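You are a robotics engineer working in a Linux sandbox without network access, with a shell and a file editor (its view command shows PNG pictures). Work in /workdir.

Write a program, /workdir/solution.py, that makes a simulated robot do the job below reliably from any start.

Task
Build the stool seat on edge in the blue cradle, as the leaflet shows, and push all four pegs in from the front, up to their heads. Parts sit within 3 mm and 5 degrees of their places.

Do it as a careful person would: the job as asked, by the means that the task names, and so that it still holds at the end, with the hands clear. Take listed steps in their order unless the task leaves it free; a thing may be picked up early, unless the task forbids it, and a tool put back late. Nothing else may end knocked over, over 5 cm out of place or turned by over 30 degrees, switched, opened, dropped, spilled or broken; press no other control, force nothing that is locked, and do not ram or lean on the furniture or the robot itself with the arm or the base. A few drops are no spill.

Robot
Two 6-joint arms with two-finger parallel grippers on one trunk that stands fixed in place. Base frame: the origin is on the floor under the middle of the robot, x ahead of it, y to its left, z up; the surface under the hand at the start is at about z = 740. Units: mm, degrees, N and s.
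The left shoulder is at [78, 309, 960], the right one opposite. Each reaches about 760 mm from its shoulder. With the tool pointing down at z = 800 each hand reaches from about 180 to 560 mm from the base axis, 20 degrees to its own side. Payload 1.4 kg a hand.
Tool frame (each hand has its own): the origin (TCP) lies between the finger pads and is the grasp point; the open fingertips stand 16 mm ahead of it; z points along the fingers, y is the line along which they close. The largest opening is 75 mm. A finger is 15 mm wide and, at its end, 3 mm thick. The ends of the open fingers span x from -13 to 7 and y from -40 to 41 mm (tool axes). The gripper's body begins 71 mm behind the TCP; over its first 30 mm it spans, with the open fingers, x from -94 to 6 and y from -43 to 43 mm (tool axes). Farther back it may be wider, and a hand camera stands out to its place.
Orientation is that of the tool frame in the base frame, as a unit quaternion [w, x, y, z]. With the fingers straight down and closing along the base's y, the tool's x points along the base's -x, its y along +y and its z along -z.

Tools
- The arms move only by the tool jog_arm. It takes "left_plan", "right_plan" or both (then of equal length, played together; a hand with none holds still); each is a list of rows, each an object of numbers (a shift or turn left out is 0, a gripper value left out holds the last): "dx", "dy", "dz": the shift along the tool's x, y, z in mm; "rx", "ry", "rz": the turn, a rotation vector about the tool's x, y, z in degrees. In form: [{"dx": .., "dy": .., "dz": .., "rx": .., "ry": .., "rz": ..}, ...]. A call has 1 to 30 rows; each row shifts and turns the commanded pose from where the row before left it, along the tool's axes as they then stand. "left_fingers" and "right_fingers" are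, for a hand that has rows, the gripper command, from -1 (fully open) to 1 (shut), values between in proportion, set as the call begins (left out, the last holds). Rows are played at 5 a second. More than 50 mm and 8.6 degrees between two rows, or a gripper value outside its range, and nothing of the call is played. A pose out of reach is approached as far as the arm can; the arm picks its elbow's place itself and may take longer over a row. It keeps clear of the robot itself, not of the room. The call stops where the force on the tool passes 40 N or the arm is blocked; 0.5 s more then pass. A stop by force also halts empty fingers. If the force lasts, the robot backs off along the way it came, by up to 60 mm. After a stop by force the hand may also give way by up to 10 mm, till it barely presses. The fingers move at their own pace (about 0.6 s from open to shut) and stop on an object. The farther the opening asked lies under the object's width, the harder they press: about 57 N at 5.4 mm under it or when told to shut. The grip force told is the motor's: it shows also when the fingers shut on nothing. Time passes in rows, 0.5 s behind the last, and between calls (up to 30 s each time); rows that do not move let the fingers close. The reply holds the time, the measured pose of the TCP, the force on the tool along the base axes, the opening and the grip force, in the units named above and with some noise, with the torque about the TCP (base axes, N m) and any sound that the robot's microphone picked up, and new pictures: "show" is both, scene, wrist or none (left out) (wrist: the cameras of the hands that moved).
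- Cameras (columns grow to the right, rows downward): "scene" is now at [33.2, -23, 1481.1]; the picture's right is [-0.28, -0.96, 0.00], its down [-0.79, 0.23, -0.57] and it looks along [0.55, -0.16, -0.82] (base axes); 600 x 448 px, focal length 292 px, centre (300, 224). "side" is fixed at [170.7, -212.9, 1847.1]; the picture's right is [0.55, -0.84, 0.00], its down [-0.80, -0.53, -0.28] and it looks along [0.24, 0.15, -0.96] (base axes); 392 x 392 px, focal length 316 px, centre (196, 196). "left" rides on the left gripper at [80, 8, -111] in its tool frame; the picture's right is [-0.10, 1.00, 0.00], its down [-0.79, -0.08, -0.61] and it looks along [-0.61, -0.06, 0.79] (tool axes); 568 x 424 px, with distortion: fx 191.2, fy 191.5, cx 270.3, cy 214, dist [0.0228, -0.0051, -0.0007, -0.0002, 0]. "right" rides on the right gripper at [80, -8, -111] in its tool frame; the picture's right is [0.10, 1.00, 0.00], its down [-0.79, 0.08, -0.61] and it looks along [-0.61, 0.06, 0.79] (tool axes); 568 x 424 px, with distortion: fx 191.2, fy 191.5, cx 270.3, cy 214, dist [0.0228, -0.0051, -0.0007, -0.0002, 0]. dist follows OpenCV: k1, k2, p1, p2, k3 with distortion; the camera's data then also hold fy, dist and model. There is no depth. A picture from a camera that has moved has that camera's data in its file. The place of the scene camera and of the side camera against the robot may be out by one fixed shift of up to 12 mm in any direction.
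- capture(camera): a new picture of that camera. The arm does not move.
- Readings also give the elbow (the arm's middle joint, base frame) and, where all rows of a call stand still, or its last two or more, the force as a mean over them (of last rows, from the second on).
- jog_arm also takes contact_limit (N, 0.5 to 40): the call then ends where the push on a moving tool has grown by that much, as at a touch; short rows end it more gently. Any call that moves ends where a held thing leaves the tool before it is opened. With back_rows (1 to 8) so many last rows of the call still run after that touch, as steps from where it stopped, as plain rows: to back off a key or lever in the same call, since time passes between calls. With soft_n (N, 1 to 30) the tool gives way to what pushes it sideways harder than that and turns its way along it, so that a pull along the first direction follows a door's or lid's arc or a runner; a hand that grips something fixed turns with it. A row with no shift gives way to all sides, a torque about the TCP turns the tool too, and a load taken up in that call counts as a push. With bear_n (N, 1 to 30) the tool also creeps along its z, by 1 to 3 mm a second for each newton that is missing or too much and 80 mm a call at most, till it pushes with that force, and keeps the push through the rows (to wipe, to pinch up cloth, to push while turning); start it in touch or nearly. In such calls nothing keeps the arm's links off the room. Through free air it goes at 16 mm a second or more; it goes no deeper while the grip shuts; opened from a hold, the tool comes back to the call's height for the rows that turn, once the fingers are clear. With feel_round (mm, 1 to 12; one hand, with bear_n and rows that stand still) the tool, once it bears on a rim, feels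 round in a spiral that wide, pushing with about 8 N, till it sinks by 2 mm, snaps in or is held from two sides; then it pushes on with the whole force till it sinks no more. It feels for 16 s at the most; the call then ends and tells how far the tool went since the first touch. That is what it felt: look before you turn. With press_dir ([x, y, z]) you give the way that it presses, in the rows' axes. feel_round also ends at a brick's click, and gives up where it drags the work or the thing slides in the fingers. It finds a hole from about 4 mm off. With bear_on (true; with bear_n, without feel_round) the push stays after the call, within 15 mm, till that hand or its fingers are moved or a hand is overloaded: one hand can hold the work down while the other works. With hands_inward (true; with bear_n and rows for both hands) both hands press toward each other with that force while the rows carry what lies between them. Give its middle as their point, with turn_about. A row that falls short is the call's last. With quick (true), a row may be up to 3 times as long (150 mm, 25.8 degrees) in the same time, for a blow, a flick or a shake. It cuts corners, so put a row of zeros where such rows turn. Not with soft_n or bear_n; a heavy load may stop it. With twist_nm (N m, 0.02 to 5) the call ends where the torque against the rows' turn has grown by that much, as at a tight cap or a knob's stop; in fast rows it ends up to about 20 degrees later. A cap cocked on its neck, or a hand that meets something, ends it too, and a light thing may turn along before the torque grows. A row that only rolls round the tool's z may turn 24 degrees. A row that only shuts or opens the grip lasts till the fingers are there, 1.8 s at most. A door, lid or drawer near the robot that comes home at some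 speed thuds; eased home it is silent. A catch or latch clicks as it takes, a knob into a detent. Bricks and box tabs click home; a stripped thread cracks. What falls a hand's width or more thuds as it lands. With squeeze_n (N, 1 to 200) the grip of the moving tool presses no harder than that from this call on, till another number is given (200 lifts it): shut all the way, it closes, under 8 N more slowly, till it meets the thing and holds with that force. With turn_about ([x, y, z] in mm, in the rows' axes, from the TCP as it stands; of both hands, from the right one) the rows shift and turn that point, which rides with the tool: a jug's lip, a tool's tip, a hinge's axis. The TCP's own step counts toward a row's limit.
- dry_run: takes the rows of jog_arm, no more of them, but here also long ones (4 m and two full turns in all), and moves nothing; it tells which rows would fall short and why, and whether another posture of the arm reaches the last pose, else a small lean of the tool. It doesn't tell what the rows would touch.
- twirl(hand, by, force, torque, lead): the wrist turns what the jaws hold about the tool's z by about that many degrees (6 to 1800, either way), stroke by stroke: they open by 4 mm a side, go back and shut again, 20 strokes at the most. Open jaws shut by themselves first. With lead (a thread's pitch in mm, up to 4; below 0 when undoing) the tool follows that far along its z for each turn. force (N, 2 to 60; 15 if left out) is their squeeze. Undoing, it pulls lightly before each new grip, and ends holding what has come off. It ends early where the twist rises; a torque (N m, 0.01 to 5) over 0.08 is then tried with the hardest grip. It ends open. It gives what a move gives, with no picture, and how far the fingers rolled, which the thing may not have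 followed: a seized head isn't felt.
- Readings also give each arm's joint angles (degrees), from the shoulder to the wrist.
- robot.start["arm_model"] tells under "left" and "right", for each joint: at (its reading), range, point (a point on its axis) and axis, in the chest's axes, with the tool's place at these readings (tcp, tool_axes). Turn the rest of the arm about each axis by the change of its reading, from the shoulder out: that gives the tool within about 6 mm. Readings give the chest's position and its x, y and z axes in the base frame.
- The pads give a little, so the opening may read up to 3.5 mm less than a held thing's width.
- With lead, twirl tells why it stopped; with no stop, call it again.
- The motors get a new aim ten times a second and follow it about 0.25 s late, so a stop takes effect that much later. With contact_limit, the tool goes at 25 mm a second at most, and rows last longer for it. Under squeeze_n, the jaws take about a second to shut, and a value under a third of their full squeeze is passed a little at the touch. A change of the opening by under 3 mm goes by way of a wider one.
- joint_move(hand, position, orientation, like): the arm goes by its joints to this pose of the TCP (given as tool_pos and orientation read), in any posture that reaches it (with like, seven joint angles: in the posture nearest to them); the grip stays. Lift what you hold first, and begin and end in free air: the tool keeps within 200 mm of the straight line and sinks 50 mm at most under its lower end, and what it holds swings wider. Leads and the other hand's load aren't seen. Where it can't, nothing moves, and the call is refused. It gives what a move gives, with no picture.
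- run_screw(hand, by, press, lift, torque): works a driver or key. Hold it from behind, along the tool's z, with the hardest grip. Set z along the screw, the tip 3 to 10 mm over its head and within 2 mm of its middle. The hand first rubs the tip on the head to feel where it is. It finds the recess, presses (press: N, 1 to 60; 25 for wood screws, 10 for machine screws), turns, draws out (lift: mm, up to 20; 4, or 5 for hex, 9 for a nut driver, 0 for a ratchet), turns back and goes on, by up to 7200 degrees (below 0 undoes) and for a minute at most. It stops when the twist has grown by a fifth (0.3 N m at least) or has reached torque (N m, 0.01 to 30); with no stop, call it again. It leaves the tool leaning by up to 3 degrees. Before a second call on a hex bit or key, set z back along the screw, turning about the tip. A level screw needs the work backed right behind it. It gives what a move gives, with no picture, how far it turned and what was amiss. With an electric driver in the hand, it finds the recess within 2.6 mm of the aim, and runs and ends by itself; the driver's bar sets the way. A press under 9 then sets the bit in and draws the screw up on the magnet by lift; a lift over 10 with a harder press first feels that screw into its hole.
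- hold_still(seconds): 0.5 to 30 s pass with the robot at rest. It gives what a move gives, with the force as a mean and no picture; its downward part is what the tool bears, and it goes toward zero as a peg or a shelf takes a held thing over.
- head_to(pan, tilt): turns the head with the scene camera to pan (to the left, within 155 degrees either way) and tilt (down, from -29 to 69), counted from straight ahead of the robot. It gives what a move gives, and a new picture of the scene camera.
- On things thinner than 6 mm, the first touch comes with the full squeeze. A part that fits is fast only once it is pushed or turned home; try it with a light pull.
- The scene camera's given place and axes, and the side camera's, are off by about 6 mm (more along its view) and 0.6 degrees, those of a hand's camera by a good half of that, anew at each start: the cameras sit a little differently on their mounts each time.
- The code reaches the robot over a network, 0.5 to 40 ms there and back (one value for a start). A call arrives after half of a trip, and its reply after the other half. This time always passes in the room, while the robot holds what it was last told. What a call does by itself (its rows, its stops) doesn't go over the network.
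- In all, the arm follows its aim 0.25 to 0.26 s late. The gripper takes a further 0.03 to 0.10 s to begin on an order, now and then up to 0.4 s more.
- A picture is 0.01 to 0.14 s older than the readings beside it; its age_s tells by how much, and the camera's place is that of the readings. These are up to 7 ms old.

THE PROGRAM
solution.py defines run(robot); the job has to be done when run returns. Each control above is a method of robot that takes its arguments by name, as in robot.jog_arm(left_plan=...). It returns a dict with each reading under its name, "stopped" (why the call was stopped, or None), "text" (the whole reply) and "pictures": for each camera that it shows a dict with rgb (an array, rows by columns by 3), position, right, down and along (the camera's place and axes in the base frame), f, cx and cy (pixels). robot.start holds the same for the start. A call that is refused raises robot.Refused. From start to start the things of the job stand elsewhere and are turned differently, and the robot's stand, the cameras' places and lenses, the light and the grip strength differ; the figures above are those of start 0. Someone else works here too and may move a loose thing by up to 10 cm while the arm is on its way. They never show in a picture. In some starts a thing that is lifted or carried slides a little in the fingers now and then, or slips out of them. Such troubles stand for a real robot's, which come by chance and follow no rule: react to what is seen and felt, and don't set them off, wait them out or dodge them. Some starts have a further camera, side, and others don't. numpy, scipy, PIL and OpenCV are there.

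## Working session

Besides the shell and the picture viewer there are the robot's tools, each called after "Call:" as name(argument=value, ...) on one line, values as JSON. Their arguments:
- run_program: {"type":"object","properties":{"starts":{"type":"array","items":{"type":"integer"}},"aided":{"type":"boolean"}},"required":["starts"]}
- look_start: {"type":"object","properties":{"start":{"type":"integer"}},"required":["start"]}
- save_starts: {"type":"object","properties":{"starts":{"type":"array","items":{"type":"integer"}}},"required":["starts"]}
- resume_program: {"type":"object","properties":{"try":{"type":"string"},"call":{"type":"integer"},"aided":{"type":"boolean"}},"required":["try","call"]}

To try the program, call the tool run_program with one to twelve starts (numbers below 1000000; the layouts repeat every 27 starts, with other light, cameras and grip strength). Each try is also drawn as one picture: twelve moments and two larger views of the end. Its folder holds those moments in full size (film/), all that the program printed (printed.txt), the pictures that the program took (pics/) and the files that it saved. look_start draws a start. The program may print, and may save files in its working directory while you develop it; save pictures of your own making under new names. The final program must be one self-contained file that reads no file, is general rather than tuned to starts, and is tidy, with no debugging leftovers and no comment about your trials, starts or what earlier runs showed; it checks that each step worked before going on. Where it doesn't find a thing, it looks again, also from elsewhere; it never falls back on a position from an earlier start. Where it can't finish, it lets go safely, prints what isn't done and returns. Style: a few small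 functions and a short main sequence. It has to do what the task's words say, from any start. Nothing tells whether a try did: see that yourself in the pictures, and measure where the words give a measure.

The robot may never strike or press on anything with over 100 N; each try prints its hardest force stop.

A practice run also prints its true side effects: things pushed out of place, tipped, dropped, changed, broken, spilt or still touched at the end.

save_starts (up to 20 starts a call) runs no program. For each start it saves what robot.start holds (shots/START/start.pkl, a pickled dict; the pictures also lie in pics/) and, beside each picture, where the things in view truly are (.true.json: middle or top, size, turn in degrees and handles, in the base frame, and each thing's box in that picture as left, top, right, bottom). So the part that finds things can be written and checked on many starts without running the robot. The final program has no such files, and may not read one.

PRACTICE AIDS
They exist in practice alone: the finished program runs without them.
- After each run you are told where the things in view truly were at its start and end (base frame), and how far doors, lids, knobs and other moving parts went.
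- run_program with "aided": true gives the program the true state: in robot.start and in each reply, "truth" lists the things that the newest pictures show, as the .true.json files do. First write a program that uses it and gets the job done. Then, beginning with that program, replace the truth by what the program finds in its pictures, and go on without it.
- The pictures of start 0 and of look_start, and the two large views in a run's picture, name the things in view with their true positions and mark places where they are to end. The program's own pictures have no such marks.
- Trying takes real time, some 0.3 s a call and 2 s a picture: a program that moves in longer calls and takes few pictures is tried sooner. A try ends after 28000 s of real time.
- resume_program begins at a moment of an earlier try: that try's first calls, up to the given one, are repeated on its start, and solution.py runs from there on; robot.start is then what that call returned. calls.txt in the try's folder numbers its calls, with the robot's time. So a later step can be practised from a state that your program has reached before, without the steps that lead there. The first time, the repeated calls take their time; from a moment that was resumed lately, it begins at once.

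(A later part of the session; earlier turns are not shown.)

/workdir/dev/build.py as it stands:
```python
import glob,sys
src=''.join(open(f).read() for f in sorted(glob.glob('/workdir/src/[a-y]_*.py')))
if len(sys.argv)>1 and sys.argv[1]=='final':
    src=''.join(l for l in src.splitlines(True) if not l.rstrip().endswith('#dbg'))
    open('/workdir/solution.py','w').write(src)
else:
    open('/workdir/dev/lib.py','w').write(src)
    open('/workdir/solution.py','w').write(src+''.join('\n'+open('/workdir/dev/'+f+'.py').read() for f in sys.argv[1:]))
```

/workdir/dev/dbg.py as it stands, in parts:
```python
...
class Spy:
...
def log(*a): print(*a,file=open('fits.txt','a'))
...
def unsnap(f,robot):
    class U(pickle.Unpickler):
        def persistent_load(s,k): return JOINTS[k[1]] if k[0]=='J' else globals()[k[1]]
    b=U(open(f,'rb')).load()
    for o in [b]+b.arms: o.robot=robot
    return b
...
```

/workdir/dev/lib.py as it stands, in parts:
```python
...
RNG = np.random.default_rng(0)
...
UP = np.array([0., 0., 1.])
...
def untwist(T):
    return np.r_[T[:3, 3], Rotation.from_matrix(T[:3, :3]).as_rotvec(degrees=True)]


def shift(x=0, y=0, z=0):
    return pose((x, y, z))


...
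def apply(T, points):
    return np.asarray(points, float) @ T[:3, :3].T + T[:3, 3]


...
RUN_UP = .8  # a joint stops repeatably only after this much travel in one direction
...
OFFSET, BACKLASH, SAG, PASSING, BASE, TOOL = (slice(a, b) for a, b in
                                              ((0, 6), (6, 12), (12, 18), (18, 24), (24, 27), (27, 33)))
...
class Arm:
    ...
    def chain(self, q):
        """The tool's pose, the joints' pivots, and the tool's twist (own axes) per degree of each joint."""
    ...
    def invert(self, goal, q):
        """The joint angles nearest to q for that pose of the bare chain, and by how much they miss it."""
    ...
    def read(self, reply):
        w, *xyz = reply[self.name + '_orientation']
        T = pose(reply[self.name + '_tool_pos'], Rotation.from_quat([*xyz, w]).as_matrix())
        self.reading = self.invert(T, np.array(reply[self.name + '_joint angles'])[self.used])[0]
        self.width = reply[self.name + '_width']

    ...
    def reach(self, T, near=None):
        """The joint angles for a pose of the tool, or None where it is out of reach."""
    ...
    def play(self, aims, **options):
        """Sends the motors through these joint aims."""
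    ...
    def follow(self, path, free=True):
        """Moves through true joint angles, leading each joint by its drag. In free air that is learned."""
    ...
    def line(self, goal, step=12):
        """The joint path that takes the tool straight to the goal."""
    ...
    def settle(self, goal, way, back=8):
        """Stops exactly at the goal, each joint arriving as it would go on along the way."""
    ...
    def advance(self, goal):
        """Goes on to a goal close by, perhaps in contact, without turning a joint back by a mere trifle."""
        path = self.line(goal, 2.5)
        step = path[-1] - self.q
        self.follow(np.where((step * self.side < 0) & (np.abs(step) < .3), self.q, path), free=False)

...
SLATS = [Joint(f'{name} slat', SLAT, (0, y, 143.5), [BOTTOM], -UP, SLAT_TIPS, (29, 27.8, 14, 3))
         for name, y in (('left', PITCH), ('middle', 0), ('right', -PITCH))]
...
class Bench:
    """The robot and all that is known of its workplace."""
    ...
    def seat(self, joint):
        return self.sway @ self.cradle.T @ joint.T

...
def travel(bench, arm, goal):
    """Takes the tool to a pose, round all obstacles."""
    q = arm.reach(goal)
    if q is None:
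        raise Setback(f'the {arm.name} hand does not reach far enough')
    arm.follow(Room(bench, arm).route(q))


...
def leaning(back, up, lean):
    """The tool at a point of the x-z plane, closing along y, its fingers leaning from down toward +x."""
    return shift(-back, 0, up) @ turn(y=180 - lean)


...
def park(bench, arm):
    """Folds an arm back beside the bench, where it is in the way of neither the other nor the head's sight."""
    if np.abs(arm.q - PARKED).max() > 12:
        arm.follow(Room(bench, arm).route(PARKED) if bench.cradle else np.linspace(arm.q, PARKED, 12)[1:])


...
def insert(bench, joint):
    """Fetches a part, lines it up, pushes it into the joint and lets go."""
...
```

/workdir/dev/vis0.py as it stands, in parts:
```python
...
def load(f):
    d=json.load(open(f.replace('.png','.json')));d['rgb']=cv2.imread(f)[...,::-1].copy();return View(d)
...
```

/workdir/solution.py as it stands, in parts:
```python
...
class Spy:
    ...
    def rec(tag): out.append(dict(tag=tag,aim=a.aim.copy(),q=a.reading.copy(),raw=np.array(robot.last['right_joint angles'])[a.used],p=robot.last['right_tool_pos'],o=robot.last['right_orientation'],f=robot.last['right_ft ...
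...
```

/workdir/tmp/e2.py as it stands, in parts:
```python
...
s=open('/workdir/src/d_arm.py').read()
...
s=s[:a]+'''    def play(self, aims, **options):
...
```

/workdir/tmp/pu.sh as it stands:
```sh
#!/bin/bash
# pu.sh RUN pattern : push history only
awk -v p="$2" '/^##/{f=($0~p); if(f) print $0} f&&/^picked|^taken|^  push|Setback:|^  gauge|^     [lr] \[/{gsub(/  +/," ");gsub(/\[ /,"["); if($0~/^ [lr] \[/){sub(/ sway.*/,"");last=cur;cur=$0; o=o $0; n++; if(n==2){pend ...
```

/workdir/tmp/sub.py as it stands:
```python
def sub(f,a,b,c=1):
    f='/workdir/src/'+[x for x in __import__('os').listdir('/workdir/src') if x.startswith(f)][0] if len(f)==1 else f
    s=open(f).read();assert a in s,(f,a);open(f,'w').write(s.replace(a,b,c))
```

View /workdir/tmp/m.png

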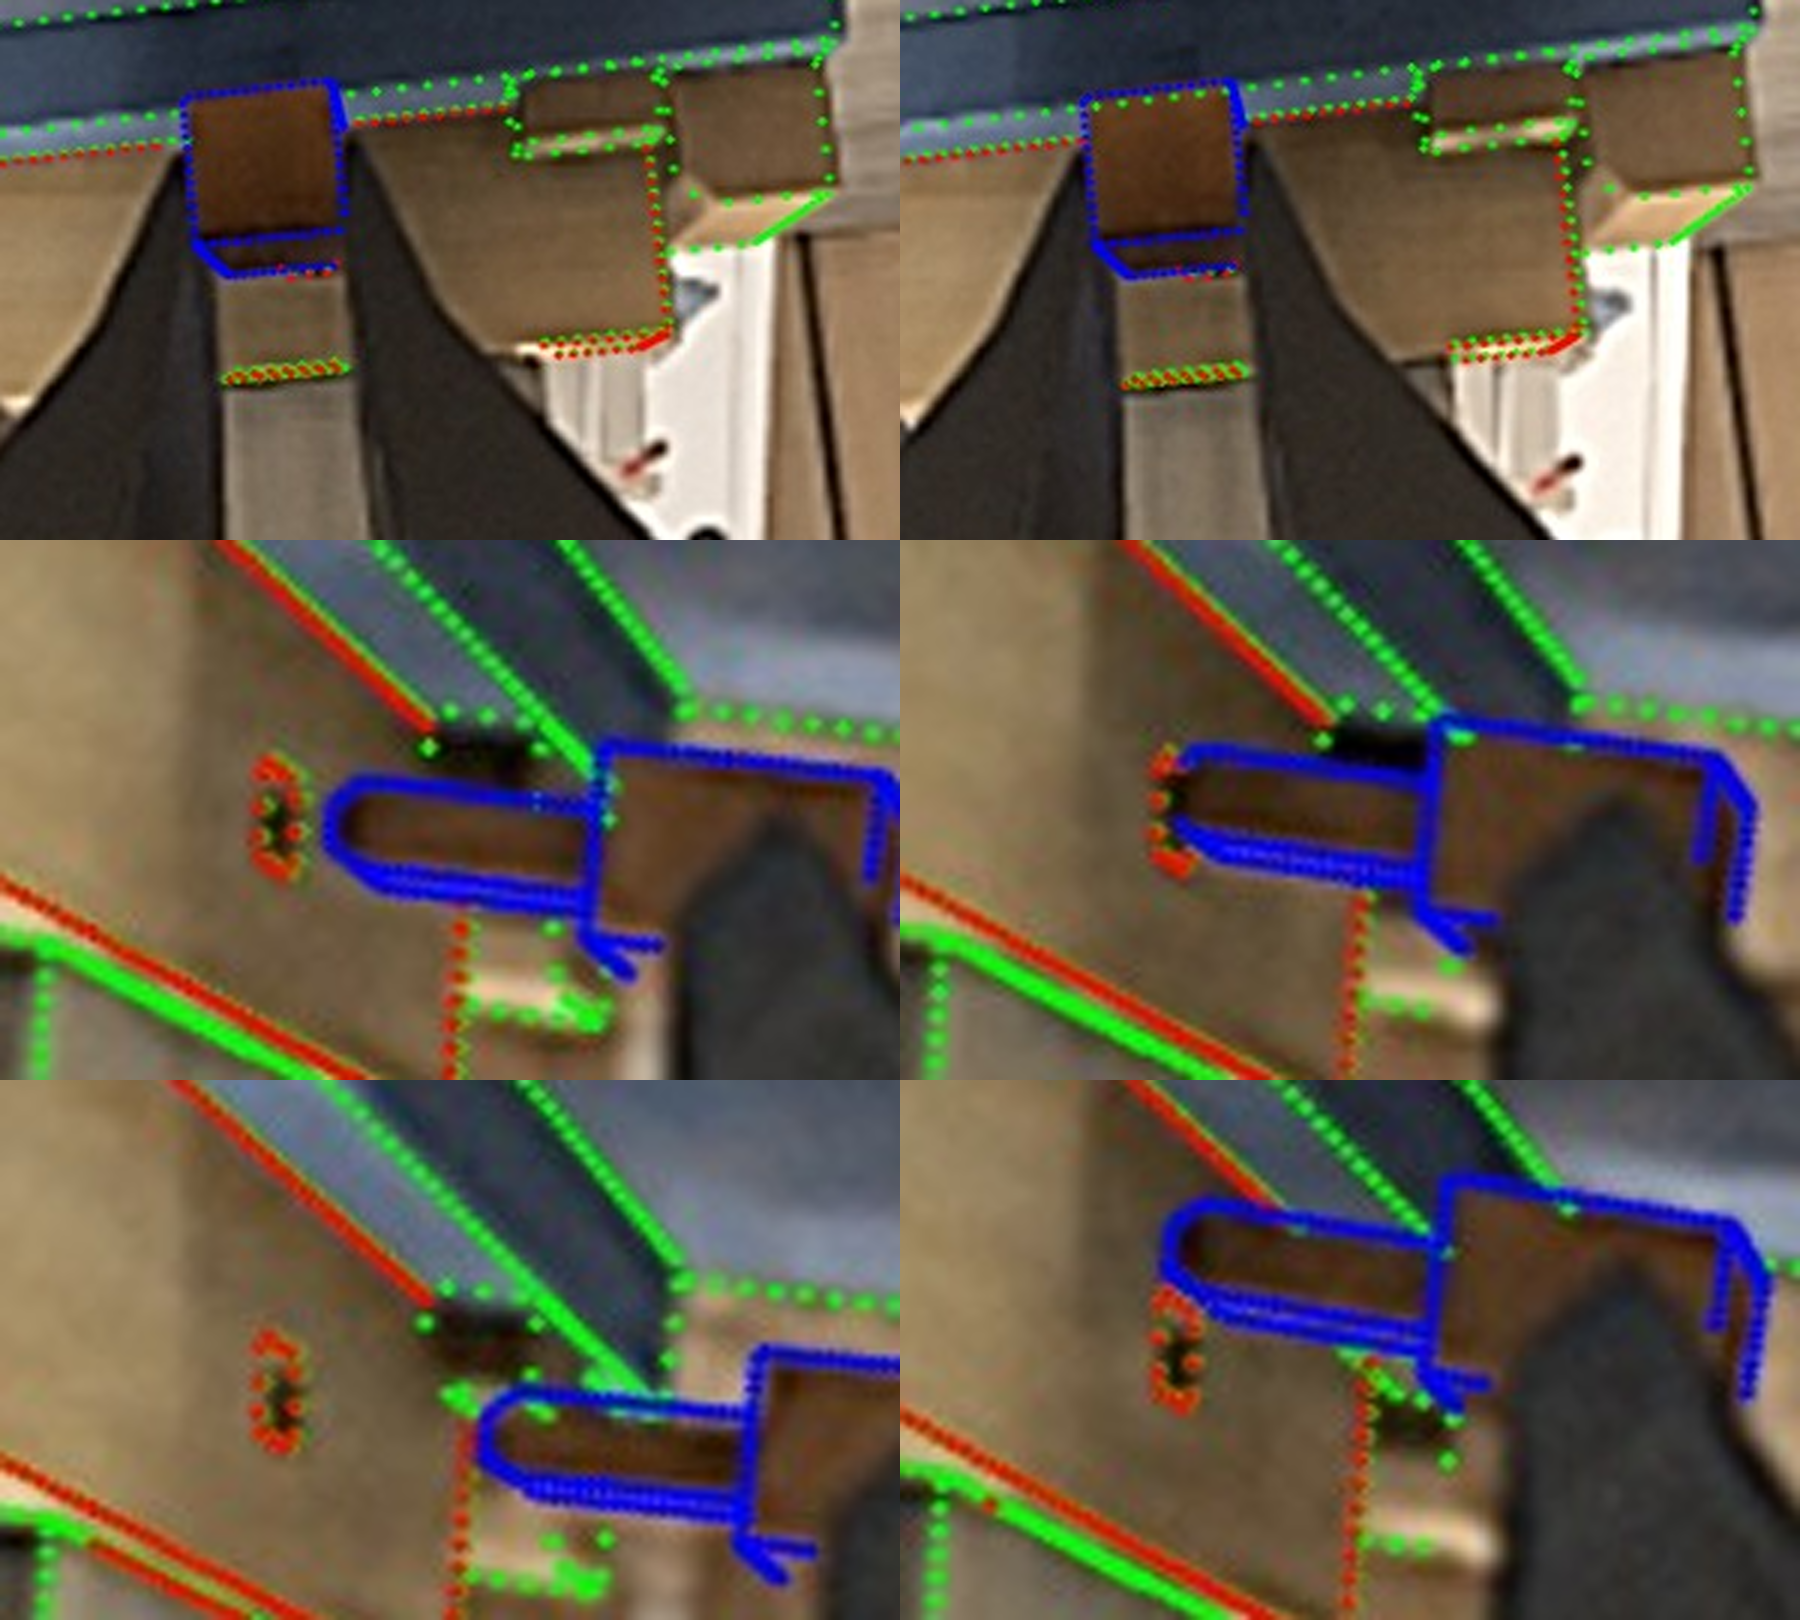

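```bash
cd /workdir; cat > tmp/pv.sh <<'E'
#!/bin/bash
# compact push history: last eye's estimate only
bash /workdir/tmp/pu.sh $1 "$2" 400 | sed -E 's/^( *P?) *[lr] \[[^]]*\] \[[^]]*\] [lr] /\1 /; s/rail\[[^]]*\][0-9]* //' | cut -c1-${3:-100}
E
bash tmp/pv.sh 032_start62 "right slat" | head -40;  bash tmp/pv.sh 032_start54 "middle slat" | head -30; bash tmp/pv.sh 032_start56 "left slat" | head -30
```

```text
## right slat None
picked [-0.9 0.1 -0.4 -1.1 0.9 0. ]
     [-0.6 4.3 42.5 1.1 -0.1 -1.3] [42.8 6.3]
     [1.2 -1. 36.6 0.3 0.6 -0.3] [36.6 0.5]
  P [2.1 1.4 30.5 -0. -1. 0.1] [30.6 4. ] push 30.6 0 slat[-8 -68 173]1 rail[-9 3 49]0
     [0.6 0.8 30.1 0.7 0.9 -0.3] [30.3 2.1]
     [0.6 -0.7 31.8 -0.2 0.4 -0.2] [31.9 1.1]
  P [1.9 1.1 30.3 -0.3 -0.8 0.5] [30.4 3.5] push 30.4 1 slat[-9 -69 173]1 rail[-9 3 49]0
     [-1.3 -0.4 30.6 0.7 1.3 0.1] [30.8 3.7]
     [-0.1 0.1 30.4 0.3 0.3 -0.1] [30.5 0.8]
  P [-0.5 0.9 29.5 -0.7 -1.1 -0.2] [29.7 1.7] push 29.7 1 slat[-11 -69 172]2 rail[-9 3 49]0
     [1.1 0.2 35.6 -0.1 0.4 -0.1] [35.6 0.2]
  P [3. 0.4 37.5 -0.5 -0.8 0.5] [37.7 4.7] push 37.7 1 slat[-8 -69 180]2 rail[-9 3 49]0
<run_path>.Setback: the part did not go in
## right slat None
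     [-2.6 1.8 52.4 -0.2 -0.4 -0.2] [52.4 1.9]
     [0.5 -3.5 42.5 -1.1 -0.4 -0.1] [42.8 5.5]
     [1. 0.2 38.3 -0.5 -0.1 -0.1] [38.4 1.3]
     [0. 0.6 34. -0.3 -0.1 0.1] [34.1 0.3]
  P [-0.1 -0.7 28.9 -0.5 -0.1 -0.2] [29.1 1.6] push 29.1 0 slat[-10 -70 172]1 rail[-9 3 49]0
  P [0.4 0.2 28.1 -0.7 -0.1 0.3] [28.3 1.2] push 28.3 1 slat[-10 -70 171]1 rail[-9 2 49]0
     [-1.5 -1.3 33.3 0.6 -0.1 0.1] [33.4 1.4]
     [-0.1 0.9 32.1 0.2 0. -0. ] [32.2 1.4]
     [-1.2 -0.7 33.8 -0.3 -0.3 0.3] [33.9 1.2]
  P [-1.8 -2.5 28.3 -0.5 -0.4 -0.2] [28.4 3.4] push 28.4 0 slat[-12 -72 173]1 rail[-9 3 49]0
     [0.9 0.6 30.9 -0.3 0.8 -0.2] [30.9 0.8]
  P [0.2 -0.3 28.1 -0.5 -0.2 0.3] [28.2 1.1] push 28.2 0 slat[-10 -70 171]1 rail[-9 3 49]0
  P [-1.1 -0.2 27.6 -0.1 -0.7 0.3] [27.6 0.4] push 27.6 1 slat[-12 -70 171]1 rail[-9 3 49]0
  P [1.5 0.2 14.4 0.6 1.2 -0.1] [14.6 1.4] push 14.6 0 slat[-13 -71 158]1 rail[-10 2 50]3
  P [-2.2 -0.2 14.7 0.6 -1.3 0. ] [14.9 0.8] push 14.9 1 slat[-13 -71 159]2 rail[-9 2 49]0
 gauge right 1.6 sd 0.21 [1. 0.4 1.4 -0.5 0.4 0.9] slat[-10 -70 144]0 rail[-9 2 49]0
## middle slat None
picked [1.5 -0.1 -1.5 -2.4 -0.2 -0.3]
     [2.1 3.4 46.9 0.7 -0.6 -2.4] [47.1 4.7]
     [-0.8 -0.2 36.8 -0.1 -0. -0.4] [36.9 0.8]
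  P [1.2 -0. 31.1 -0.4 -0.1 -0.1] [31.3 1.4] push 31.3 0 slat[-8 -5 174]1 rail[-8 -6 49]0
  P [3.1 1. 30.3 -0.7 -0.6 0.3] [30.5 4.3] push 30.5 1 slat[-5 -4 173]1 rail[-8 -6 49]0
     [0.2 0.5 32.9 0.1 0.3 -0. ] [32.9 0.6]
  P [0.1 0.3 29.4 -0.2 -0.5 0.2] [29.5 1.1] push 29.5 0 slat[-8 -5 172]1 rail[-8 -6 49]0
  P [0.2 -0.2 28.8 -0.8 -0.3 0. ] [29. 1.8] push 29.0 1 slat[-7 -6 172]1 rail[-8 -6 49]0
     [-0.9 -1.1 31. 0. 0.4 -0.1] [31. 1.8]
     [-0.3 0.4 29.1 0.5 0.4 -0.4] [29.2 1.4]
     [0.8 0.2 34.3 -0.2 0.1 0.2] [34.4 0.6]
  P [2.2 -1.2 34.8 -0.8 -0.1 -0.2] [35. 2.7] push 35.0 1 slat[-7 -6 178]1 rail[-8 -5 49]0
     [0.5 1.3 33.3 0.7 -0.2 0.2] [33.5 2.6]
     [-0.6 0.2 30.6 0.6 0.6 -0.1] [30.8 1.7]
     [1.7 -0.6 39. -0.3 -0.3 -0.2] [39.1 2.4]
     [-0.7 0.5 35.2 -0. 0.1 0. ] [35.2 0.9]
  P [1.1 -0.8 37.1 -0.9 -0.6 -0.2] [37.4 2.6] push 37.4 1 slat[-8 -6 180]1 rail[-8 -5 49]0
<run_path>.Setback: the part did not go in
## middle slat None
     [2.1 0.8 56.6 -1. 0.1 0.3] [56.9 2.1]
     [-0.7 0.4 37.4 -0.3 0. 0.3] [37.5 0.9]
  P [0.3 -1. 30.4 -0. -0.2 0.2] [30.5 1.1] push 30.5 0 slat[-9 -6 173]1 rail[-8 -5 49]0
  P [0.6 0.2 24. -0. 0.4 -0.3] [24. 0.2] push 24.0 0 slat[-9 -5 167]0 rail[-8 -5 49]0
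  P [-0.1 -0.1 18.3 -0.1 0.1 -0.2] [18.3 0.4] push 18.3 0 slat[-8 -5 161]1 rail[-8 -5 49]0
  P [-0.1 0.4 14.7 -0.2 -0. -0.4] [14.7 0.1] push 14.7 0 slat[-8 -4 158]1 rail[-8 -5 49]0
  P [-0. 0.2 9.4 -0.4 0.1 -0. ] [9.5 0.6] push 9.5 0 slat[-8 -4 152]1 rail[-8 -5 49]0
 gauge right 1.9 sd 0.29 [0.9 0.2 1.8 -0.2 0.7 -0.7] slat[-8 -5 144]0 rail[-8 -5 49]0
## left slat None
picked [-1.3 -0.4 -1.6 -2.3 2.5 -0.4]
     [-3. 3.9 46.3 -0. -1.5 -1.3] [46.4 3.8]
     [0.8 -1.1 36.3 -0.3 -0.4 -0.2] [36.4 1.7]
     [-1.1 1.2 34.1 -0.2 -0.5 -1. ] [34.1 0.8]
  P [2.2 0.7 28.7 -0.4 0.6 1.8] [28.8 1.5] push 28.8 0 slat[-3 71 172]0 rail[-4 -2 49]0
  P [1.5 0.2 28.1 0.1 0.5 1.4] [28.1 0.9] push 28.1 1 slat[-1 70 171]1 rail[-4 -2 49]0
     [1.2 -0. 32.9 1.1 -0.1 -0.3] [33.2 2.1]
     [1.2 1.5 32.7 -0.3 0.5 -1.4] [32.7 1. ]
  P [1.2 -0.9 28.7 -0.3 -0.2 -1.2] [28.8 1.9] push 28.8 0 slat[-3 69 173]1 rail[-4 -2 49]0
  P [0.3 -0.7 28.1 -0.6 -0.5 0.3] [28.2 1.8] push 28.2 1 slat[-4 69 172]1 rail[-4 -2 49]0
     [2. -1. 34. -0.1 0.8 1.2] [34. 1.2]
     [-0.9 1.2 33.5 -0. -0.6 -1. ] [33.5 1.1]
  P [0.8 -0.5 29.7 -0.3 -0.5 0. ] [29.7 1.6] push 29.7 0 slat[-3 70 173]1 rail[-4 -2 49]0
  P [2.7 -2.7 30.9 -0.8 -1.2 -0.1] [31.1 5. ] push 31.1 1 slat[-2 67 175]2 rail[-4 -2 49]0
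     [-0.3 -0. 34.1 -0.3 0.4 0.2] [34.2 1.1]
     [-0.1 0.5 33.1 0.1 0. 0.2] [33.1 0.7]
  P [0.3 -0.6 30. -0.2 -0.7 -0.4] [30. 1.8] push 30.0 0 slat[-4 70 174]1 rail[-4 -2 49]0
  P [0.9 -2.2 29.2 -0.4 -1. -0.1] [29.3 3. ] push 29.3 1 slat[-3 68 173]1 rail[-4 -2 49]0
<run_path>.Setback: the part did not go in
## left slat None
     [-0.3 0. 48.8 -0.3 -0.4 0.3] [48.9 0.6]
     [0.2 -1.6 37.9 -0.4 -0.4 0.4] [38. 2.3]
     [0.3 -0.1 35.5 0.4 0.2 -0.1] [35.6 0.5]
  P [0.9 0.5 29.2 -0.8 0.1 -0.3] [29.4 1. ] push 29.4 0 slat[-3 71 172]1 rail[-4 -2 49]0
  P [1.1 1.1 28.9 -1.1 -0.2 -0.1] [29.2 1.4] push 29.2 1 slat[-3 71 172]1 rail[-4 -2 49]0
     [0.1 1.5 29.8 0.4 0.3 0.3] [29.9 2.3]
     [0.4 0.7 32.3 0.2 0.3 -0. ] [32.4 1.1]
  P [1.7 0.7 29.9 -0.5 -0.1 -0.7] [30. 2.2] push 30.0 0 slat[-2 71 174]1 rail[-4 -2 49]0
  P [-1.2 -0.2 26.9 -0.5 -0.8 0.7] [27.1 1.1] push 27.1 0 slat[-5 70 170]1 rail[-4 -2 49]0
```

```bash
cd /workdir; cat tmp/sub.py; PYTHONPATH=tmp python3 - <<'E'
from sub import sub
sub('d',"""        self.reading = self.invert(T, np.array(reply[self.name + '_joint angles'])[self.used])[0]
""","""        rounded = np.array(reply[self.name + '_joint angles'])[self.used]
        rough, _, J = self.chain(rounded)
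        self.reading = rounded + solve(J.T @ J + 10 * np.eye(6), J.T @ untwist(inv(rough) @ T))
""")
E
cat > dev/x10.py <<'E'
def run(robot):
    robot=Spy(robot);b=Bench(robot);s=unsnap('/workdir/runs/032_start59/snap_23.pkl',None);out=[]
    b.cradle,b.loose,b.sockets=s.cradle,s.loose,s.sockets
    a=b.arms[0];park(b,b.arms[1])
    def jm(aim):
        T=a.chain(aim)[0];x=Rotation.from_matrix(T[:3,:3]).as_quat()
        r=robot.joint_move(hand=a.name,position=T[:3,3].tolist(),orientation=np.roll(x,1).tolist(),like=np.insert(aim,2,0).tolist())
        a.read(r);a.aim=aim.copy();return r
    for name,j in (('right',SLATS[2]),('left',SLATS[0])):
        G=b.seat(j)@shift(z=35)@leaning(4,-23,68);tip=apply(inv(G),apply(b.seat(j),(0,0,-109+35)))
        travel(b,a,shift(z=20)@G);print(name,a.q)
        P=lambda T:apply(T,tip)
        for mode in ('old','rows','jm'):
            for k in range(12):
                goal=shift(*RNG.normal(size=3))@G;rec=dict(name=name,mode=mode)
                if mode=='old':
                    a.settle(goal,-UP);rec['e']=P(a.T)-P(goal);rec['eq']=a.q-a.reach(goal,a.q);p=P(a.T)
                    time.sleep(4)
                    a.advance(shift(z=-8)@goal);rec['d']=P(a.T)-p+(0,0,8);rec['f']=P(a.T)-P(goal)+(0,0,8)
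                else:
                    end=a.reach(goal,a.q);T,_,J=a.chain(end);V=T[:3,:3]@(J[:3]+np.radians(np.cross(J[3:].T,tip)).T)
                    side=np.where(np.abs(V[2])>.3,-np.sign(V[2]),1)
                    if mode=='rows':
                        ru=np.linspace(end-side*RUN_UP,end,5);a.follow([ru[0],ru[0],*ru])
                    else:
                        jm(end-side*(RUN_UP+a.drag)+a.bias);jm(end+side*a.drag+a.bias);a.side=side
                        a.bias=a.bias+.3*(end-a.reading)
                    rec['e']=P(a.T)-P(goal);rec['eq']=a.q-end;p=P(a.T)
                    time.sleep(4)
                    dq=np.eye(6)[1]*8/-V[2,1];q=a.q
                    if mode=='rows': a.play([a.aim+dq*u for u in (.25,.5,.75,1,1)])
                    else: jm(a.aim+dq)
                    d=P(a.T)-p;u=V[:,1]/V[2,1];rec['d']=d-u*d[2]+(0,0,d[2]+8);d=P(a.T)-P(goal);rec['f']=d-u*d[2]+(0,0,d[2]+8);rec['dq']=a.q-q-dq
                out.append(rec)
            a.bias*=0
            a.follow(a.line(shift(z=25)@a.T),free=False)
    pickle.dump(out,open('ramp.pkl','wb'))
E
python3 dev/build.py dbg x10
```

```text
def sub(f,a,b,c=1):
    f='/workdir/src/'+[x for x in __import__('os').listdir('/workdir/src') if x.startswith(f)][0] if len(f)==1 else f
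    s=open(f).read();assert a in s,(f,a);open(f,'w').write(s.replace(a,b,c))
```

Call:
run_program(starts=[59])

```text
start 59: the program ran to its end; ended at 555 s after 176 calls; force stops 0; side effects: none; picture: runs/038_start59/film.png
truly, at the start (base frame, mm): seat slat middle [424.0, 204.0, 859.0], turned -94.0 degrees; seat slat middle [504.0, 197.0, 859.0], turned -94.0 degrees; seat slat middle [583.0, 191.0, 859.0], turned -94.0 degrees; mortised rail middle [489.0, -429.0, 764.0], turned -10.0 degrees; square peg middle [446.0, 92.0, 756.0], turned -94.0 degrees; square peg middle [453.0, -351.0, 756.0], turned -100.0 degrees; mortised rail middle [524.0, -508.0, 764.0], turned 176.0 degrees; square peg middle [545.0, 84.0, 756.0], turned -94.0 degrees; square peg middle [551.0, -369.0, 756.0], turned -100.0 degrees; parts board middle [490.0, -424.0, 744.0], turned -100.0 degrees; parts board middle [500.0, 153.0, 759.0], turned -94.0 degrees
truly, at the end (base frame, mm): seat slat middle [424.0, 204.0, 859.0], turned -94.0 degrees; seat slat middle [504.0, 197.0, 859.0], turned -94.0 degrees; seat slat middle [583.0, 191.0, 859.0], turned -94.0 degrees; mortised rail middle [489.0, -429.0, 764.0], turned -10.0 degrees; square peg middle [446.0, 92.0, 756.0], turned -94.0 degrees; square peg middle [453.0, -351.0, 756.0], turned -100.0 degrees; mortised rail middle [524.0, -508.0, 764.0], turned 176.0 degrees; square peg middle [545.0, 84.0, 756.0], turned -94.0 degrees; square peg middle [551.0, -369.0, 756.0], turned -100.0 degrees; seat cradle middle [507.0, -120.0, 770.0], turned -90.0 degrees; parts board middle [500.0, 153.0, 759.0], turned -94.0 degrees; seat leaflet middle [789.0, -137.0, 873.0], turned -87.0 degrees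; parts board middle [490.0, -424.0, 744.0], turned -100.0 degrees
right [ 57.82  65.58  39.4   22.01 141.81  30.9 ]
left [ 48.27  35.41  96.75 -10.78 133.82  23.1 ]
```

```bash
cd /workdir; cat > tmp/ra.py <<'E'
import pickle,numpy as np,sys
np.set_printoptions(suppress=True,precision=2,linewidth=220)
o=pickle.load(open(f'runs/{sys.argv[1]}/ramp.pkl','rb'))
for key in dict.fromkeys((x['name'],x['mode']) for x in o):
    S=[x for x in o if (x['name'],x['mode'])==key][2:]
    print(key)
    for k in S[0]:
        if k not in('name','mode'):
            A=np.array([x[k] for x in S]);print('   ',k,A.mean(0),'sd',A.std(0))
E
python3 tmp/ra.py 038_start59
```

```text
('right', 'old')
    e [-0.28  0.21 -0.25] sd [0.67 1.51 4.62]
    eq [ 0.01  0.01 -0.    0.09  0.03  0.05] sd [0.09 0.51 0.85 0.81 0.13 0.31]
    d [ 0.2  -1.55  1.98] sd [1.17 1.66 5.16]
    f [-0.08 -1.34  1.73] sd [0.7  1.26 2.63]
('right', 'rows')
    e [-0.38  0.53 -0.97] sd [1.15 1.54 5.4 ]
    eq [ 0.01 -0.02  0.22 -0.08  0.03 -0.01] sd [0.08 0.66 0.43 0.44 0.12 0.2 ]
    d [-2.2   0.75 -0.44] sd [0.66 1.01 4.21]
    f [-2.46  1.08 -1.4 ] sd [0.9  1.14 5.33]
    dq [ 0.07 -0.39  0.6   0.18 -0.22  0.05] sd [0.01 0.35 0.42 0.3  0.1  0.13]
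('right', 'jm')
    e [ 0.1   0.51 -0.27] sd [0.81 1.36 2.8 ]
    eq [-0.03 -0.01  0.05  0.01  0.   -0.03] sd [0.04 0.28 0.5  0.45 0.12 0.17]
    d [-4.21 -0.01 -1.45] sd [0.49 1.31 3.4 ]
    f [-4.08  0.45 -1.72] sd [0.59 1.45 2.96]
    dq [ 0.2  -0.31  0.43  0.69 -0.35  0.24] sd [0.02 0.33 0.42 0.42 0.12 0.13]
('left', 'old')
    e [-0.34  0.1  -0.16] sd [1.29 1.52 1.93]
    eq [ 0.05 -0.01  0.06 -0.03  0.07 -0.02] sd [0.06 0.12 0.22 0.29 0.16 0.15]
    d [0.45 0.3  0.37] sd [1.54 1.68 2.4 ]
    f [0.11 0.4  0.21] sd [0.88 0.82 1.09]
('left', 'rows')
    e [-1.32  1.24 -1.5 ] sd [0.91 1.34 2.22]
    eq [-0.   -0.07  0.31  0.03 -0.05  0.01] sd [0.07 0.16 0.2  0.21 0.14 0.16]
    d [-1.38 -0.65 -0.54] sd [0.41 0.62 1.4 ]
    f [-2.42  0.27 -2.05] sd [0.57 1.11 1.63]
    dq [ 0.07 -0.1   0.18  0.04 -0.23  0.05] sd [0.02 0.11 0.11 0.05 0.17 0.05]
('left', 'jm')
    e [ 0.37 -0.07 -0.14] sd [0.96 1.06 1.38]
    eq [-0.01  0.08 -0.05 -0.09  0.03 -0.07] sd [0.07 0.08 0.19 0.23 0.16 0.13]
    d [-3.38 -1.01 -3.04] sd [0.52 0.7  1.41]
    f [-2.98 -1.11 -3.18] sd [0.86 0.71 1.23]
    dq [ 0.16 -0.04  0.23  0.57 -0.39  0.31] sd [0.04 0.13 0.14 0.19 0.12 0.14]
```

```bash
cd /workdir; cat > dev/x10.py <<'E'
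def run(robot):
    robot=Spy(robot);b=Bench(robot);s=unsnap('/workdir/runs/032_start59/snap_23.pkl',None);out=[]
    b.cradle,b.loose,b.sockets=s.cradle,s.loose,s.sockets
    a=b.arms[0];park(b,b.arms[1]);a.errors[BACKLASH]=0
    for name,j in (('right',SLATS[2]),('left',SLATS[0])):
        G=b.seat(j)@shift(z=35)@leaning(4,-23,68);tip=apply(inv(G),apply(b.seat(j),(0,0,-109+35)))
        travel(b,a,shift(z=20)@G);print(name,a.q)
        P=lambda T:apply(T,tip)
        def vel():
            T,_,J=a.chain(a.q);return T[:3,:3]@(J[:3]+np.radians(np.cross(J[3:].T,tip)).T)
        for mode in ('peck20','peck20r2','nudge'):
            a.bias*=0
            for k in range(12 if mode!='nudge' else 8):
                goal=shift(*RNG.normal(size=3))@G;rec=dict(name=name,mode=mode)
                if mode.startswith('peck'):
                    start=a.line(shift(z=20)@goal);end=a.reach(goal,start[-1]);step=end-start[-1]
                    side=np.where((np.abs(step)>.2)|(a.side==0),np.copysign(1,step),a.side)
                    ru=np.linspace(end-side*np.maximum(np.abs(step),RUN_UP if mode=='peck20' else np.array([.8,1.5,2,2,1.2,1.2])),end,6)
                    a.follow([ru[0],ru[0],*ru]);rec['e']=P(a.T)-P(goal);rec['eq']=a.q-end;p=P(a.T)
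                    a.play([a.reading]);rec['relax']=P(a.T)-p;p=P(a.T);time.sleep(4);a.play([a.aim]);rec['creep']=P(a.T)-p
                else:
                    a.settle(goal,-UP);a.play([a.reading]);kick=np.zeros((6,2));H=[]
                    for it in range(8):
                        V=vel();e=P(goal)-P(a.T);d=np.zeros(6);d[:3]=solve(V[:,:3],e)
                        lat=(e-V[:,1]*e[2]/V[2,1])[:2];H.append((lat,e[2]))
                        d*=np.abs(d)>(.05,9,.15,9,9,9);q=a.reading;sg=np.sign(d);idx=(np.arange(6),(sg>0)*1)
                        aim=q+d+sg*(a.drag+kick[idx])
                        a.play([aim,aim,aim,q+d]);moved=a.reading-q
                        kick[idx]+=np.clip(.6*(d-moved)*sg,-.2,.25)*(sg!=0)
                        log('nudge',lat,round(e[2],1),d,moved)
                    rec['lat']=np.array([norm(h[0]) for h in H]);p=P(a.T);q=a.q;V=vel()
                    time.sleep(4)
                    dq=np.eye(6)[1]*8/-V[2,1];a.aim=a.aim
                    c=a.reading.copy();ld=np.eye(6)[1]*a.drag[1]
                    a.play([c+ld+dq*u for u in (.25,.5,.75,1,1)])
                    d=P(a.T)-p;u=V[:,1]/V[2,1];rec['d']=d-u*d[2]+(0,0,d[2]+8);rec['dq']=a.q-q-dq
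                    a.side=np.zeros(6)
                out.append(rec)
    pickle.dump(out,open('ramp.pkl','wb'))
E
python3 dev/build.py dbg x10
```

```text
(no output)
```

Call:
run_program(starts=[59])

```text
start 59: the program ran to its end; ended at 715 s after 322 calls; force stops 0; side effects: none; picture: runs/039_start59/film.png
truly, at the start (base frame, mm): seat slat middle [424.0, 204.0, 859.0], turned -94.0 degrees; seat slat middle [504.0, 197.0, 859.0], turned -94.0 degrees; seat slat middle [583.0, 191.0, 859.0], turned -94.0 degrees; mortised rail middle [489.0, -429.0, 764.0], turned -10.0 degrees; square peg middle [446.0, 92.0, 756.0], turned -94.0 degrees; square peg middle [453.0, -351.0, 756.0], turned -100.0 degrees; mortised rail middle [524.0, -508.0, 764.0], turned 176.0 degrees; square peg middle [545.0, 84.0, 756.0], turned -94.0 degrees; square peg middle [551.0, -369.0, 756.0], turned -100.0 degrees; parts board middle [490.0, -424.0, 744.0], turned -100.0 degrees; parts board middle [500.0, 153.0, 759.0], turned -94.0 degrees
truly, at the end (base frame, mm): seat slat middle [424.0, 204.0, 859.0], turned -94.0 degrees; seat slat middle [504.0, 197.0, 859.0], turned -94.0 degrees; seat slat middle [583.0, 191.0, 859.0], turned -94.0 degrees; mortised rail middle [489.0, -429.0, 764.0], turned -10.0 degrees; square peg middle [446.0, 92.0, 756.0], turned -94.0 degrees; square peg middle [453.0, -351.0, 756.0], turned -100.0 degrees; mortised rail middle [524.0, -508.0, 764.0], turned 176.0 degrees; square peg middle [545.0, 84.0, 756.0], turned -94.0 degrees; square peg middle [551.0, -369.0, 756.0], turned -100.0 degrees; seat cradle middle [507.0, -120.0, 770.0], turned -90.0 degrees; parts board middle [500.0, 153.0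, 759.0], turned -94.0 degrees; seat leaflet middle [789.0, -137.0, 873.0], turned -87.0 degrees; parts board middle [490.0, -424.0, 744.0], turned -100.0 degrees
right [ 57.87  65.42  39.93  21.82 141.92  30.9 ]
left [ 48.18  35.22  96.93 -10.49 133.91  23.2 ]
```

```bash
cd /workdir; python3 tmp/ra.py 039_start59; grep nudge runs/039_start59/fits.txt | sed -n '17,40p;81,104p' | sed 's/  */ /g'
```

```text
('right', 'peck20')
    e [-0.1   0.05 -0.55] sd [0.93 0.95 4.37]
    eq [ 0.01  0.08 -0.05  0.02  0.02  0.01] sd [0.04 0.29 0.59 0.44 0.13 0.13]
    relax [0.76 0.61 0.49] sd [0.23 0.44 0.7 ]
    creep [-0.05 -0.06  0.01] sd [0.08 0.2  0.23]
('right', 'peck20r2')
    e [ 0.1  -0.09  0.63] sd [0.93 1.64 4.55]
    eq [-0.01 -0.06 -0.01  0.01 -0.03 -0.  ] sd [0.1  0.37 0.62 0.41 0.16 0.19]
    relax [0.92 0.52 0.67] sd [0.18 0.17 0.21]
    creep [-0.01 -0.17  0.19] sd [0.2  0.19 0.3 ]
('right', 'nudge')
    lat [1.88 1.78 2.19 0.73 0.84 0.91 0.72 0.38] sd [0.45 0.53 0.78 0.33 0.35 0.31 0.24 0.22]
    d [-0.49  0.1   3.97] sd [0.42 0.64 2.29]
    dq [ 0.04 -0.46  0.17 -0.04  0.01 -0.02] sd [0.05 0.23 0.2  0.05 0.03 0.04]
('left', 'peck20')
    e [ 0.04 -0.17  0.3 ] sd [0.73 0.57 0.61]
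    eq [ 0.02  0.   -0.08  0.08  0.05  0.03] sd [0.09 0.18 0.27 0.28 0.1  0.12]
    relax [-0.24 -0.69  0.87] sd [0.37 0.35 0.23]
    creep [ 0.08 -0.16  0.44] sd [0.16 0.18 0.15]
('left', 'peck20r2')
    e [0.11 0.13 0.13] sd [0.56 0.71 0.94]
    eq [-0.02 -0.03  0.04 -0.05 -0.02 -0.03] sd [0.09 0.09 0.26 0.33 0.21 0.2 ]
    relax [-0.   -0.5   1.03] sd [0.3  0.38 0.19]
    creep [ 0.15 -0.19  0.42] sd [0.14 0.21 0.12]
('left', 'nudge')
    lat [1.02 0.75 0.76 0.74 0.65 0.61 0.72 0.64] sd [0.54 0.25 0.33 0.27 0.25 0.19 0.29 0.09]
    d [-0.42 -0.26  1.53] sd [0.15 0.17 0.72]
    dq [ 0.07 -0.17  0.03 -0.03  0.04 -0.03] sd [0.02 0.07 0.03 0.02 0.04 0.04]
nudge [-0.42 -0.95] -2.3 [ 0.08 0. -0. 0. 0. 0. ] [ 0.03 -0.01 -0.03 0.07 -0.01 0.01]
nudge [-0.04 -0.78] -2.4 [ 0. 0. -0.19 0. 0. 0. ] [-0.08 0.05 -1.3 0.02 0.03 -0.01]
nudge [-2.71 1.65] -10.6 [0.13 0. 1.1 0. 0. 0. ] [ 0.07 -0.02 1.22 -0.01 -0.01 0.01]
nudge [-0.2 -0.74] -2.6 [ 0. 0. -0. 0. 0. 0.] [-0.06 0. -0. -0. -0.01 -0. ]
nudge [-0.71 -1.15] -2.6 [ 0.11 0. -0. 0. 0. 0. ] [ 0.07 0. -0. -0. 0.01 0. ]
nudge [-0.18 -0.65] -2.6 [ 0. 0. -0. 0. 0. 0.] [0. 0. 0. 0. 0. 0.]
nudge [-0.18 -0.65] -2.6 [ 0. 0. -0. 0. 0. 0.] [0. 0. 0. 0. 0. 0.]
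nudge [-0.18 -0.65] -2.6 [ 0. 0. -0. 0. 0. 0.] [0. 0. 0. 0. 0. 0.]
nudge [-0.73 -1.66] 6.4 [ 0.13 -0. -0.25 0. 0. 0. ] [ 0.02 0.02 -0.1 0.09 -0.02 0.01]
nudge [-0.55 -1.44] 6.1 [ 0.11 -0. -0.24 0. 0. 0. ] [-0.02 0. -1.31 -0.01 -0. 0.01]
nudge [-2.71 1.67] -2.6 [ 0.12 -0. 1.08 0. 0. 0. ] [ 0.06 -0.04 1.16 -0.06 0. -0.01]
nudge [-0.52 -0.55] 4.6 [ 0.07 -0. -0. 0. 0. 0. ] [ 0.05 0.03 0.14 0.07 -0. -0. ]
nudge [ 0.27 -0.67] 6.0 [ 0. -0. -0.23 0. 0. 0. ] [-0.07 0.01 -0.28 0.01 0.01 -0. ]
nudge [-0.76 -0.61] 4.2 [ 0.09 -0. 0. 0. 0. 0. ] [ 0.01 -0.04 0.06 -0.03 -0.01 0.01]
nudge [-0.62 -0.54] 4.2 [ 0.07 -0. 0. 0. 0. 0. ] [ 0.01 -0.04 0.03 0. -0.01 0. ]
nudge [-0.47 -0.5 ] 4.0 [ 0.06 -0. -0. 0. 0. 0. ] [ 0.03 0.07 -0.09 0.02 0.03 -0.01]
nudge [2.01 0.52] -2.0 [-0.18 0. -0.34 0. 0. 0. ] [-0.16 -0. -1.32 0.28 -0.02 0.01]
nudge [-0.84 1.78] -10.3 [-0. 0. 0.68 0. 0. 0. ] [ 0.05 0.02 1.01 -0. -0.01 0. ]
nudge [ 1.16 -0.29] -3.3 [-0.07 0. -0.35 0. 0. 0. ] [-0.03 -0.01 -0.38 0.02 0.02 -0. ]
nudge [0.31 0.26] -5.9 [-0. 0. -0. 0. 0. 0.] [ 0.01 0. -0. -0. -0. 0. ]
nudge [0.41 0.35] -5.9 [-0. 0. -0. 0. 0. 0.] [ 0.05 0.01 0. -0. -0. -0. ]
nudge [0.86 0.78] -5.8 [-0.1 0. -0. 0. 0. 0. ] [-0.05 -0.04 0.07 -0.01 -0. 0.01]
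nudge [0.54 0.31] -5.9 [-0.06 0. -0. 0. 0. 0. ] [-0.05 0.07 0.02 -0.01 -0.01 0. ]
nudge [ 0.12 -0.08] -5.0 [-0. 0. -0. 0. 0. 0.] [ 0.02 -0.04 0.07 -0.02 -0.01 0. ]
nudge [ 0.55 -1.08] -1.3 [ 0. 0. -0.25 0. 0. 0. ] [ 0.01 -0.03 -0.41 -0. -0. 0.01]
nudge [-0.6 0.44] -4.3 [0. 0. 0.17 0. 0. 0. ] [ 0.04 -0.01 -0.01 0.09 0.02 -0. ]
nudge [-0.2 0.49] -4.2 [-0. 0. 0. 0. 0. 0.] [-0. -0.01 -0.02 0.03 -0. -0. ]
nudge [-0.2 0.48] -4.3 [-0. 0. 0. 0. 0. 0.] [-0. 0. -0.02 -0.01 -0.01 -0.01]
nudge [-0.26 0.56] -4.4 [-0. 0. 0. 0. 0. 0.] [-0.01 -0.02 -0.04 0.08 -0. 0.01]
nudge [-0.25 0.47] -4.6 [-0. 0. 0. 0. 0. 0.] [ 0.01 -0. -0.01 -0. -0. 0. ]
nudge [-0.24 0.56] -4.7 [-0. 0. 0. 0. 0. 0.] [ 0.03 -0.01 0. 0. -0. -0.01]
nudge [-0.07 0.74] -4.8 [-0. 0. 0. 0. 0. 0.] [-0. -0.01 -0.03 0.08 -0. 0. ]
nudge [-0.05 0.03] -0.4 [0. 0. 0. 0. 0. 0.] [ 0. -0.02 -0.03 0.18 0.02 -0.09]
nudge [ 0.25 -0.55] -0.2 [ 0. 0. -0. 0. 0. 0.] [ 0.01 -0. 0.03 -0.08 0.01 -0.01]
nudge [ 0.23 -0.38] -0.3 [ 0. 0. -0. 0. 0. 0.] [-0. -0.03 0.02 0.01 -0.01 0. ]
nudge [ 0.32 -0.43] -0.4 [ 0. 0. -0. 0. 0. 0.] [ 0.01 -0.01 0.01 0. 0. -0. ]
nudge [ 0.39 -0.42] -0.4 [-0. 0. -0. 0. 0. 0.] [-0.03 -0.01 -0.03 0.08 -0. 0. ]
nudge [ 0.31 -0.7 ] -0.5 [ 0. 0. -0.15 0. 0. 0. ] [-0.02 0.01 -0.47 0.12 0. 0.09]
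nudge [-0.95 0.59] -3.1 [0. 0. 0.25 0. 0. 0. ] [-0. -0.01 0.1 -0. 0. 0. ]
nudge [-0.68 0.23] -2.6 [0. 0. 0.15 0. 0. 0. ] [ 0.01 0.01 0.21 0.01 -0. 0. ]
nudge [ 0.59 -0.57] -1.6 [-0. 0. -0.19 0. 0. 0. ] [-0.01 0.01 -0.28 0.01 0.01 -0.01]
nudge [-0.28 0.18] -3.4 [0. 0. 0. 0. 0. 0.] [-0.04 0. -0.01 -0. 0. -0. ]
nudge [-0.54 -0.1 ] -3.4 [0. 0. 0. 0. 0. 0.] [-0.01 -0.01 -0.01 -0. -0.02 0.01]
nudge [-0.6 -0.05] -3.5 [0.05 0. 0. 0. 0. 0. ] [ 0.03 -0.02 -0. 0. -0.08 -0.01]
nudge [-0.33 0.46] -3.6 [-0. 0. 0. 0. 0. 0.] [-0. -0.04 0.02 0.01 -0. 0.01]
nudge [-0.26 0.39] -3.8 [-0. 0. 0. 0. 0. 0.] [-0.04 -0.02 -0.01 -0. -0.01 -0. ]
nudge [-0.5 0.15] -4.1 [0. 0. 0. 0. 0. 0.] [-0.01 0.01 -0.01 -0. -0. 0. ]
nudge [-0.57 0.14] -4.1 [0. 0. 0. 0. 0. 0.] [-0.02 0.01 -0.05 0.03 0.02 -0.01]
```

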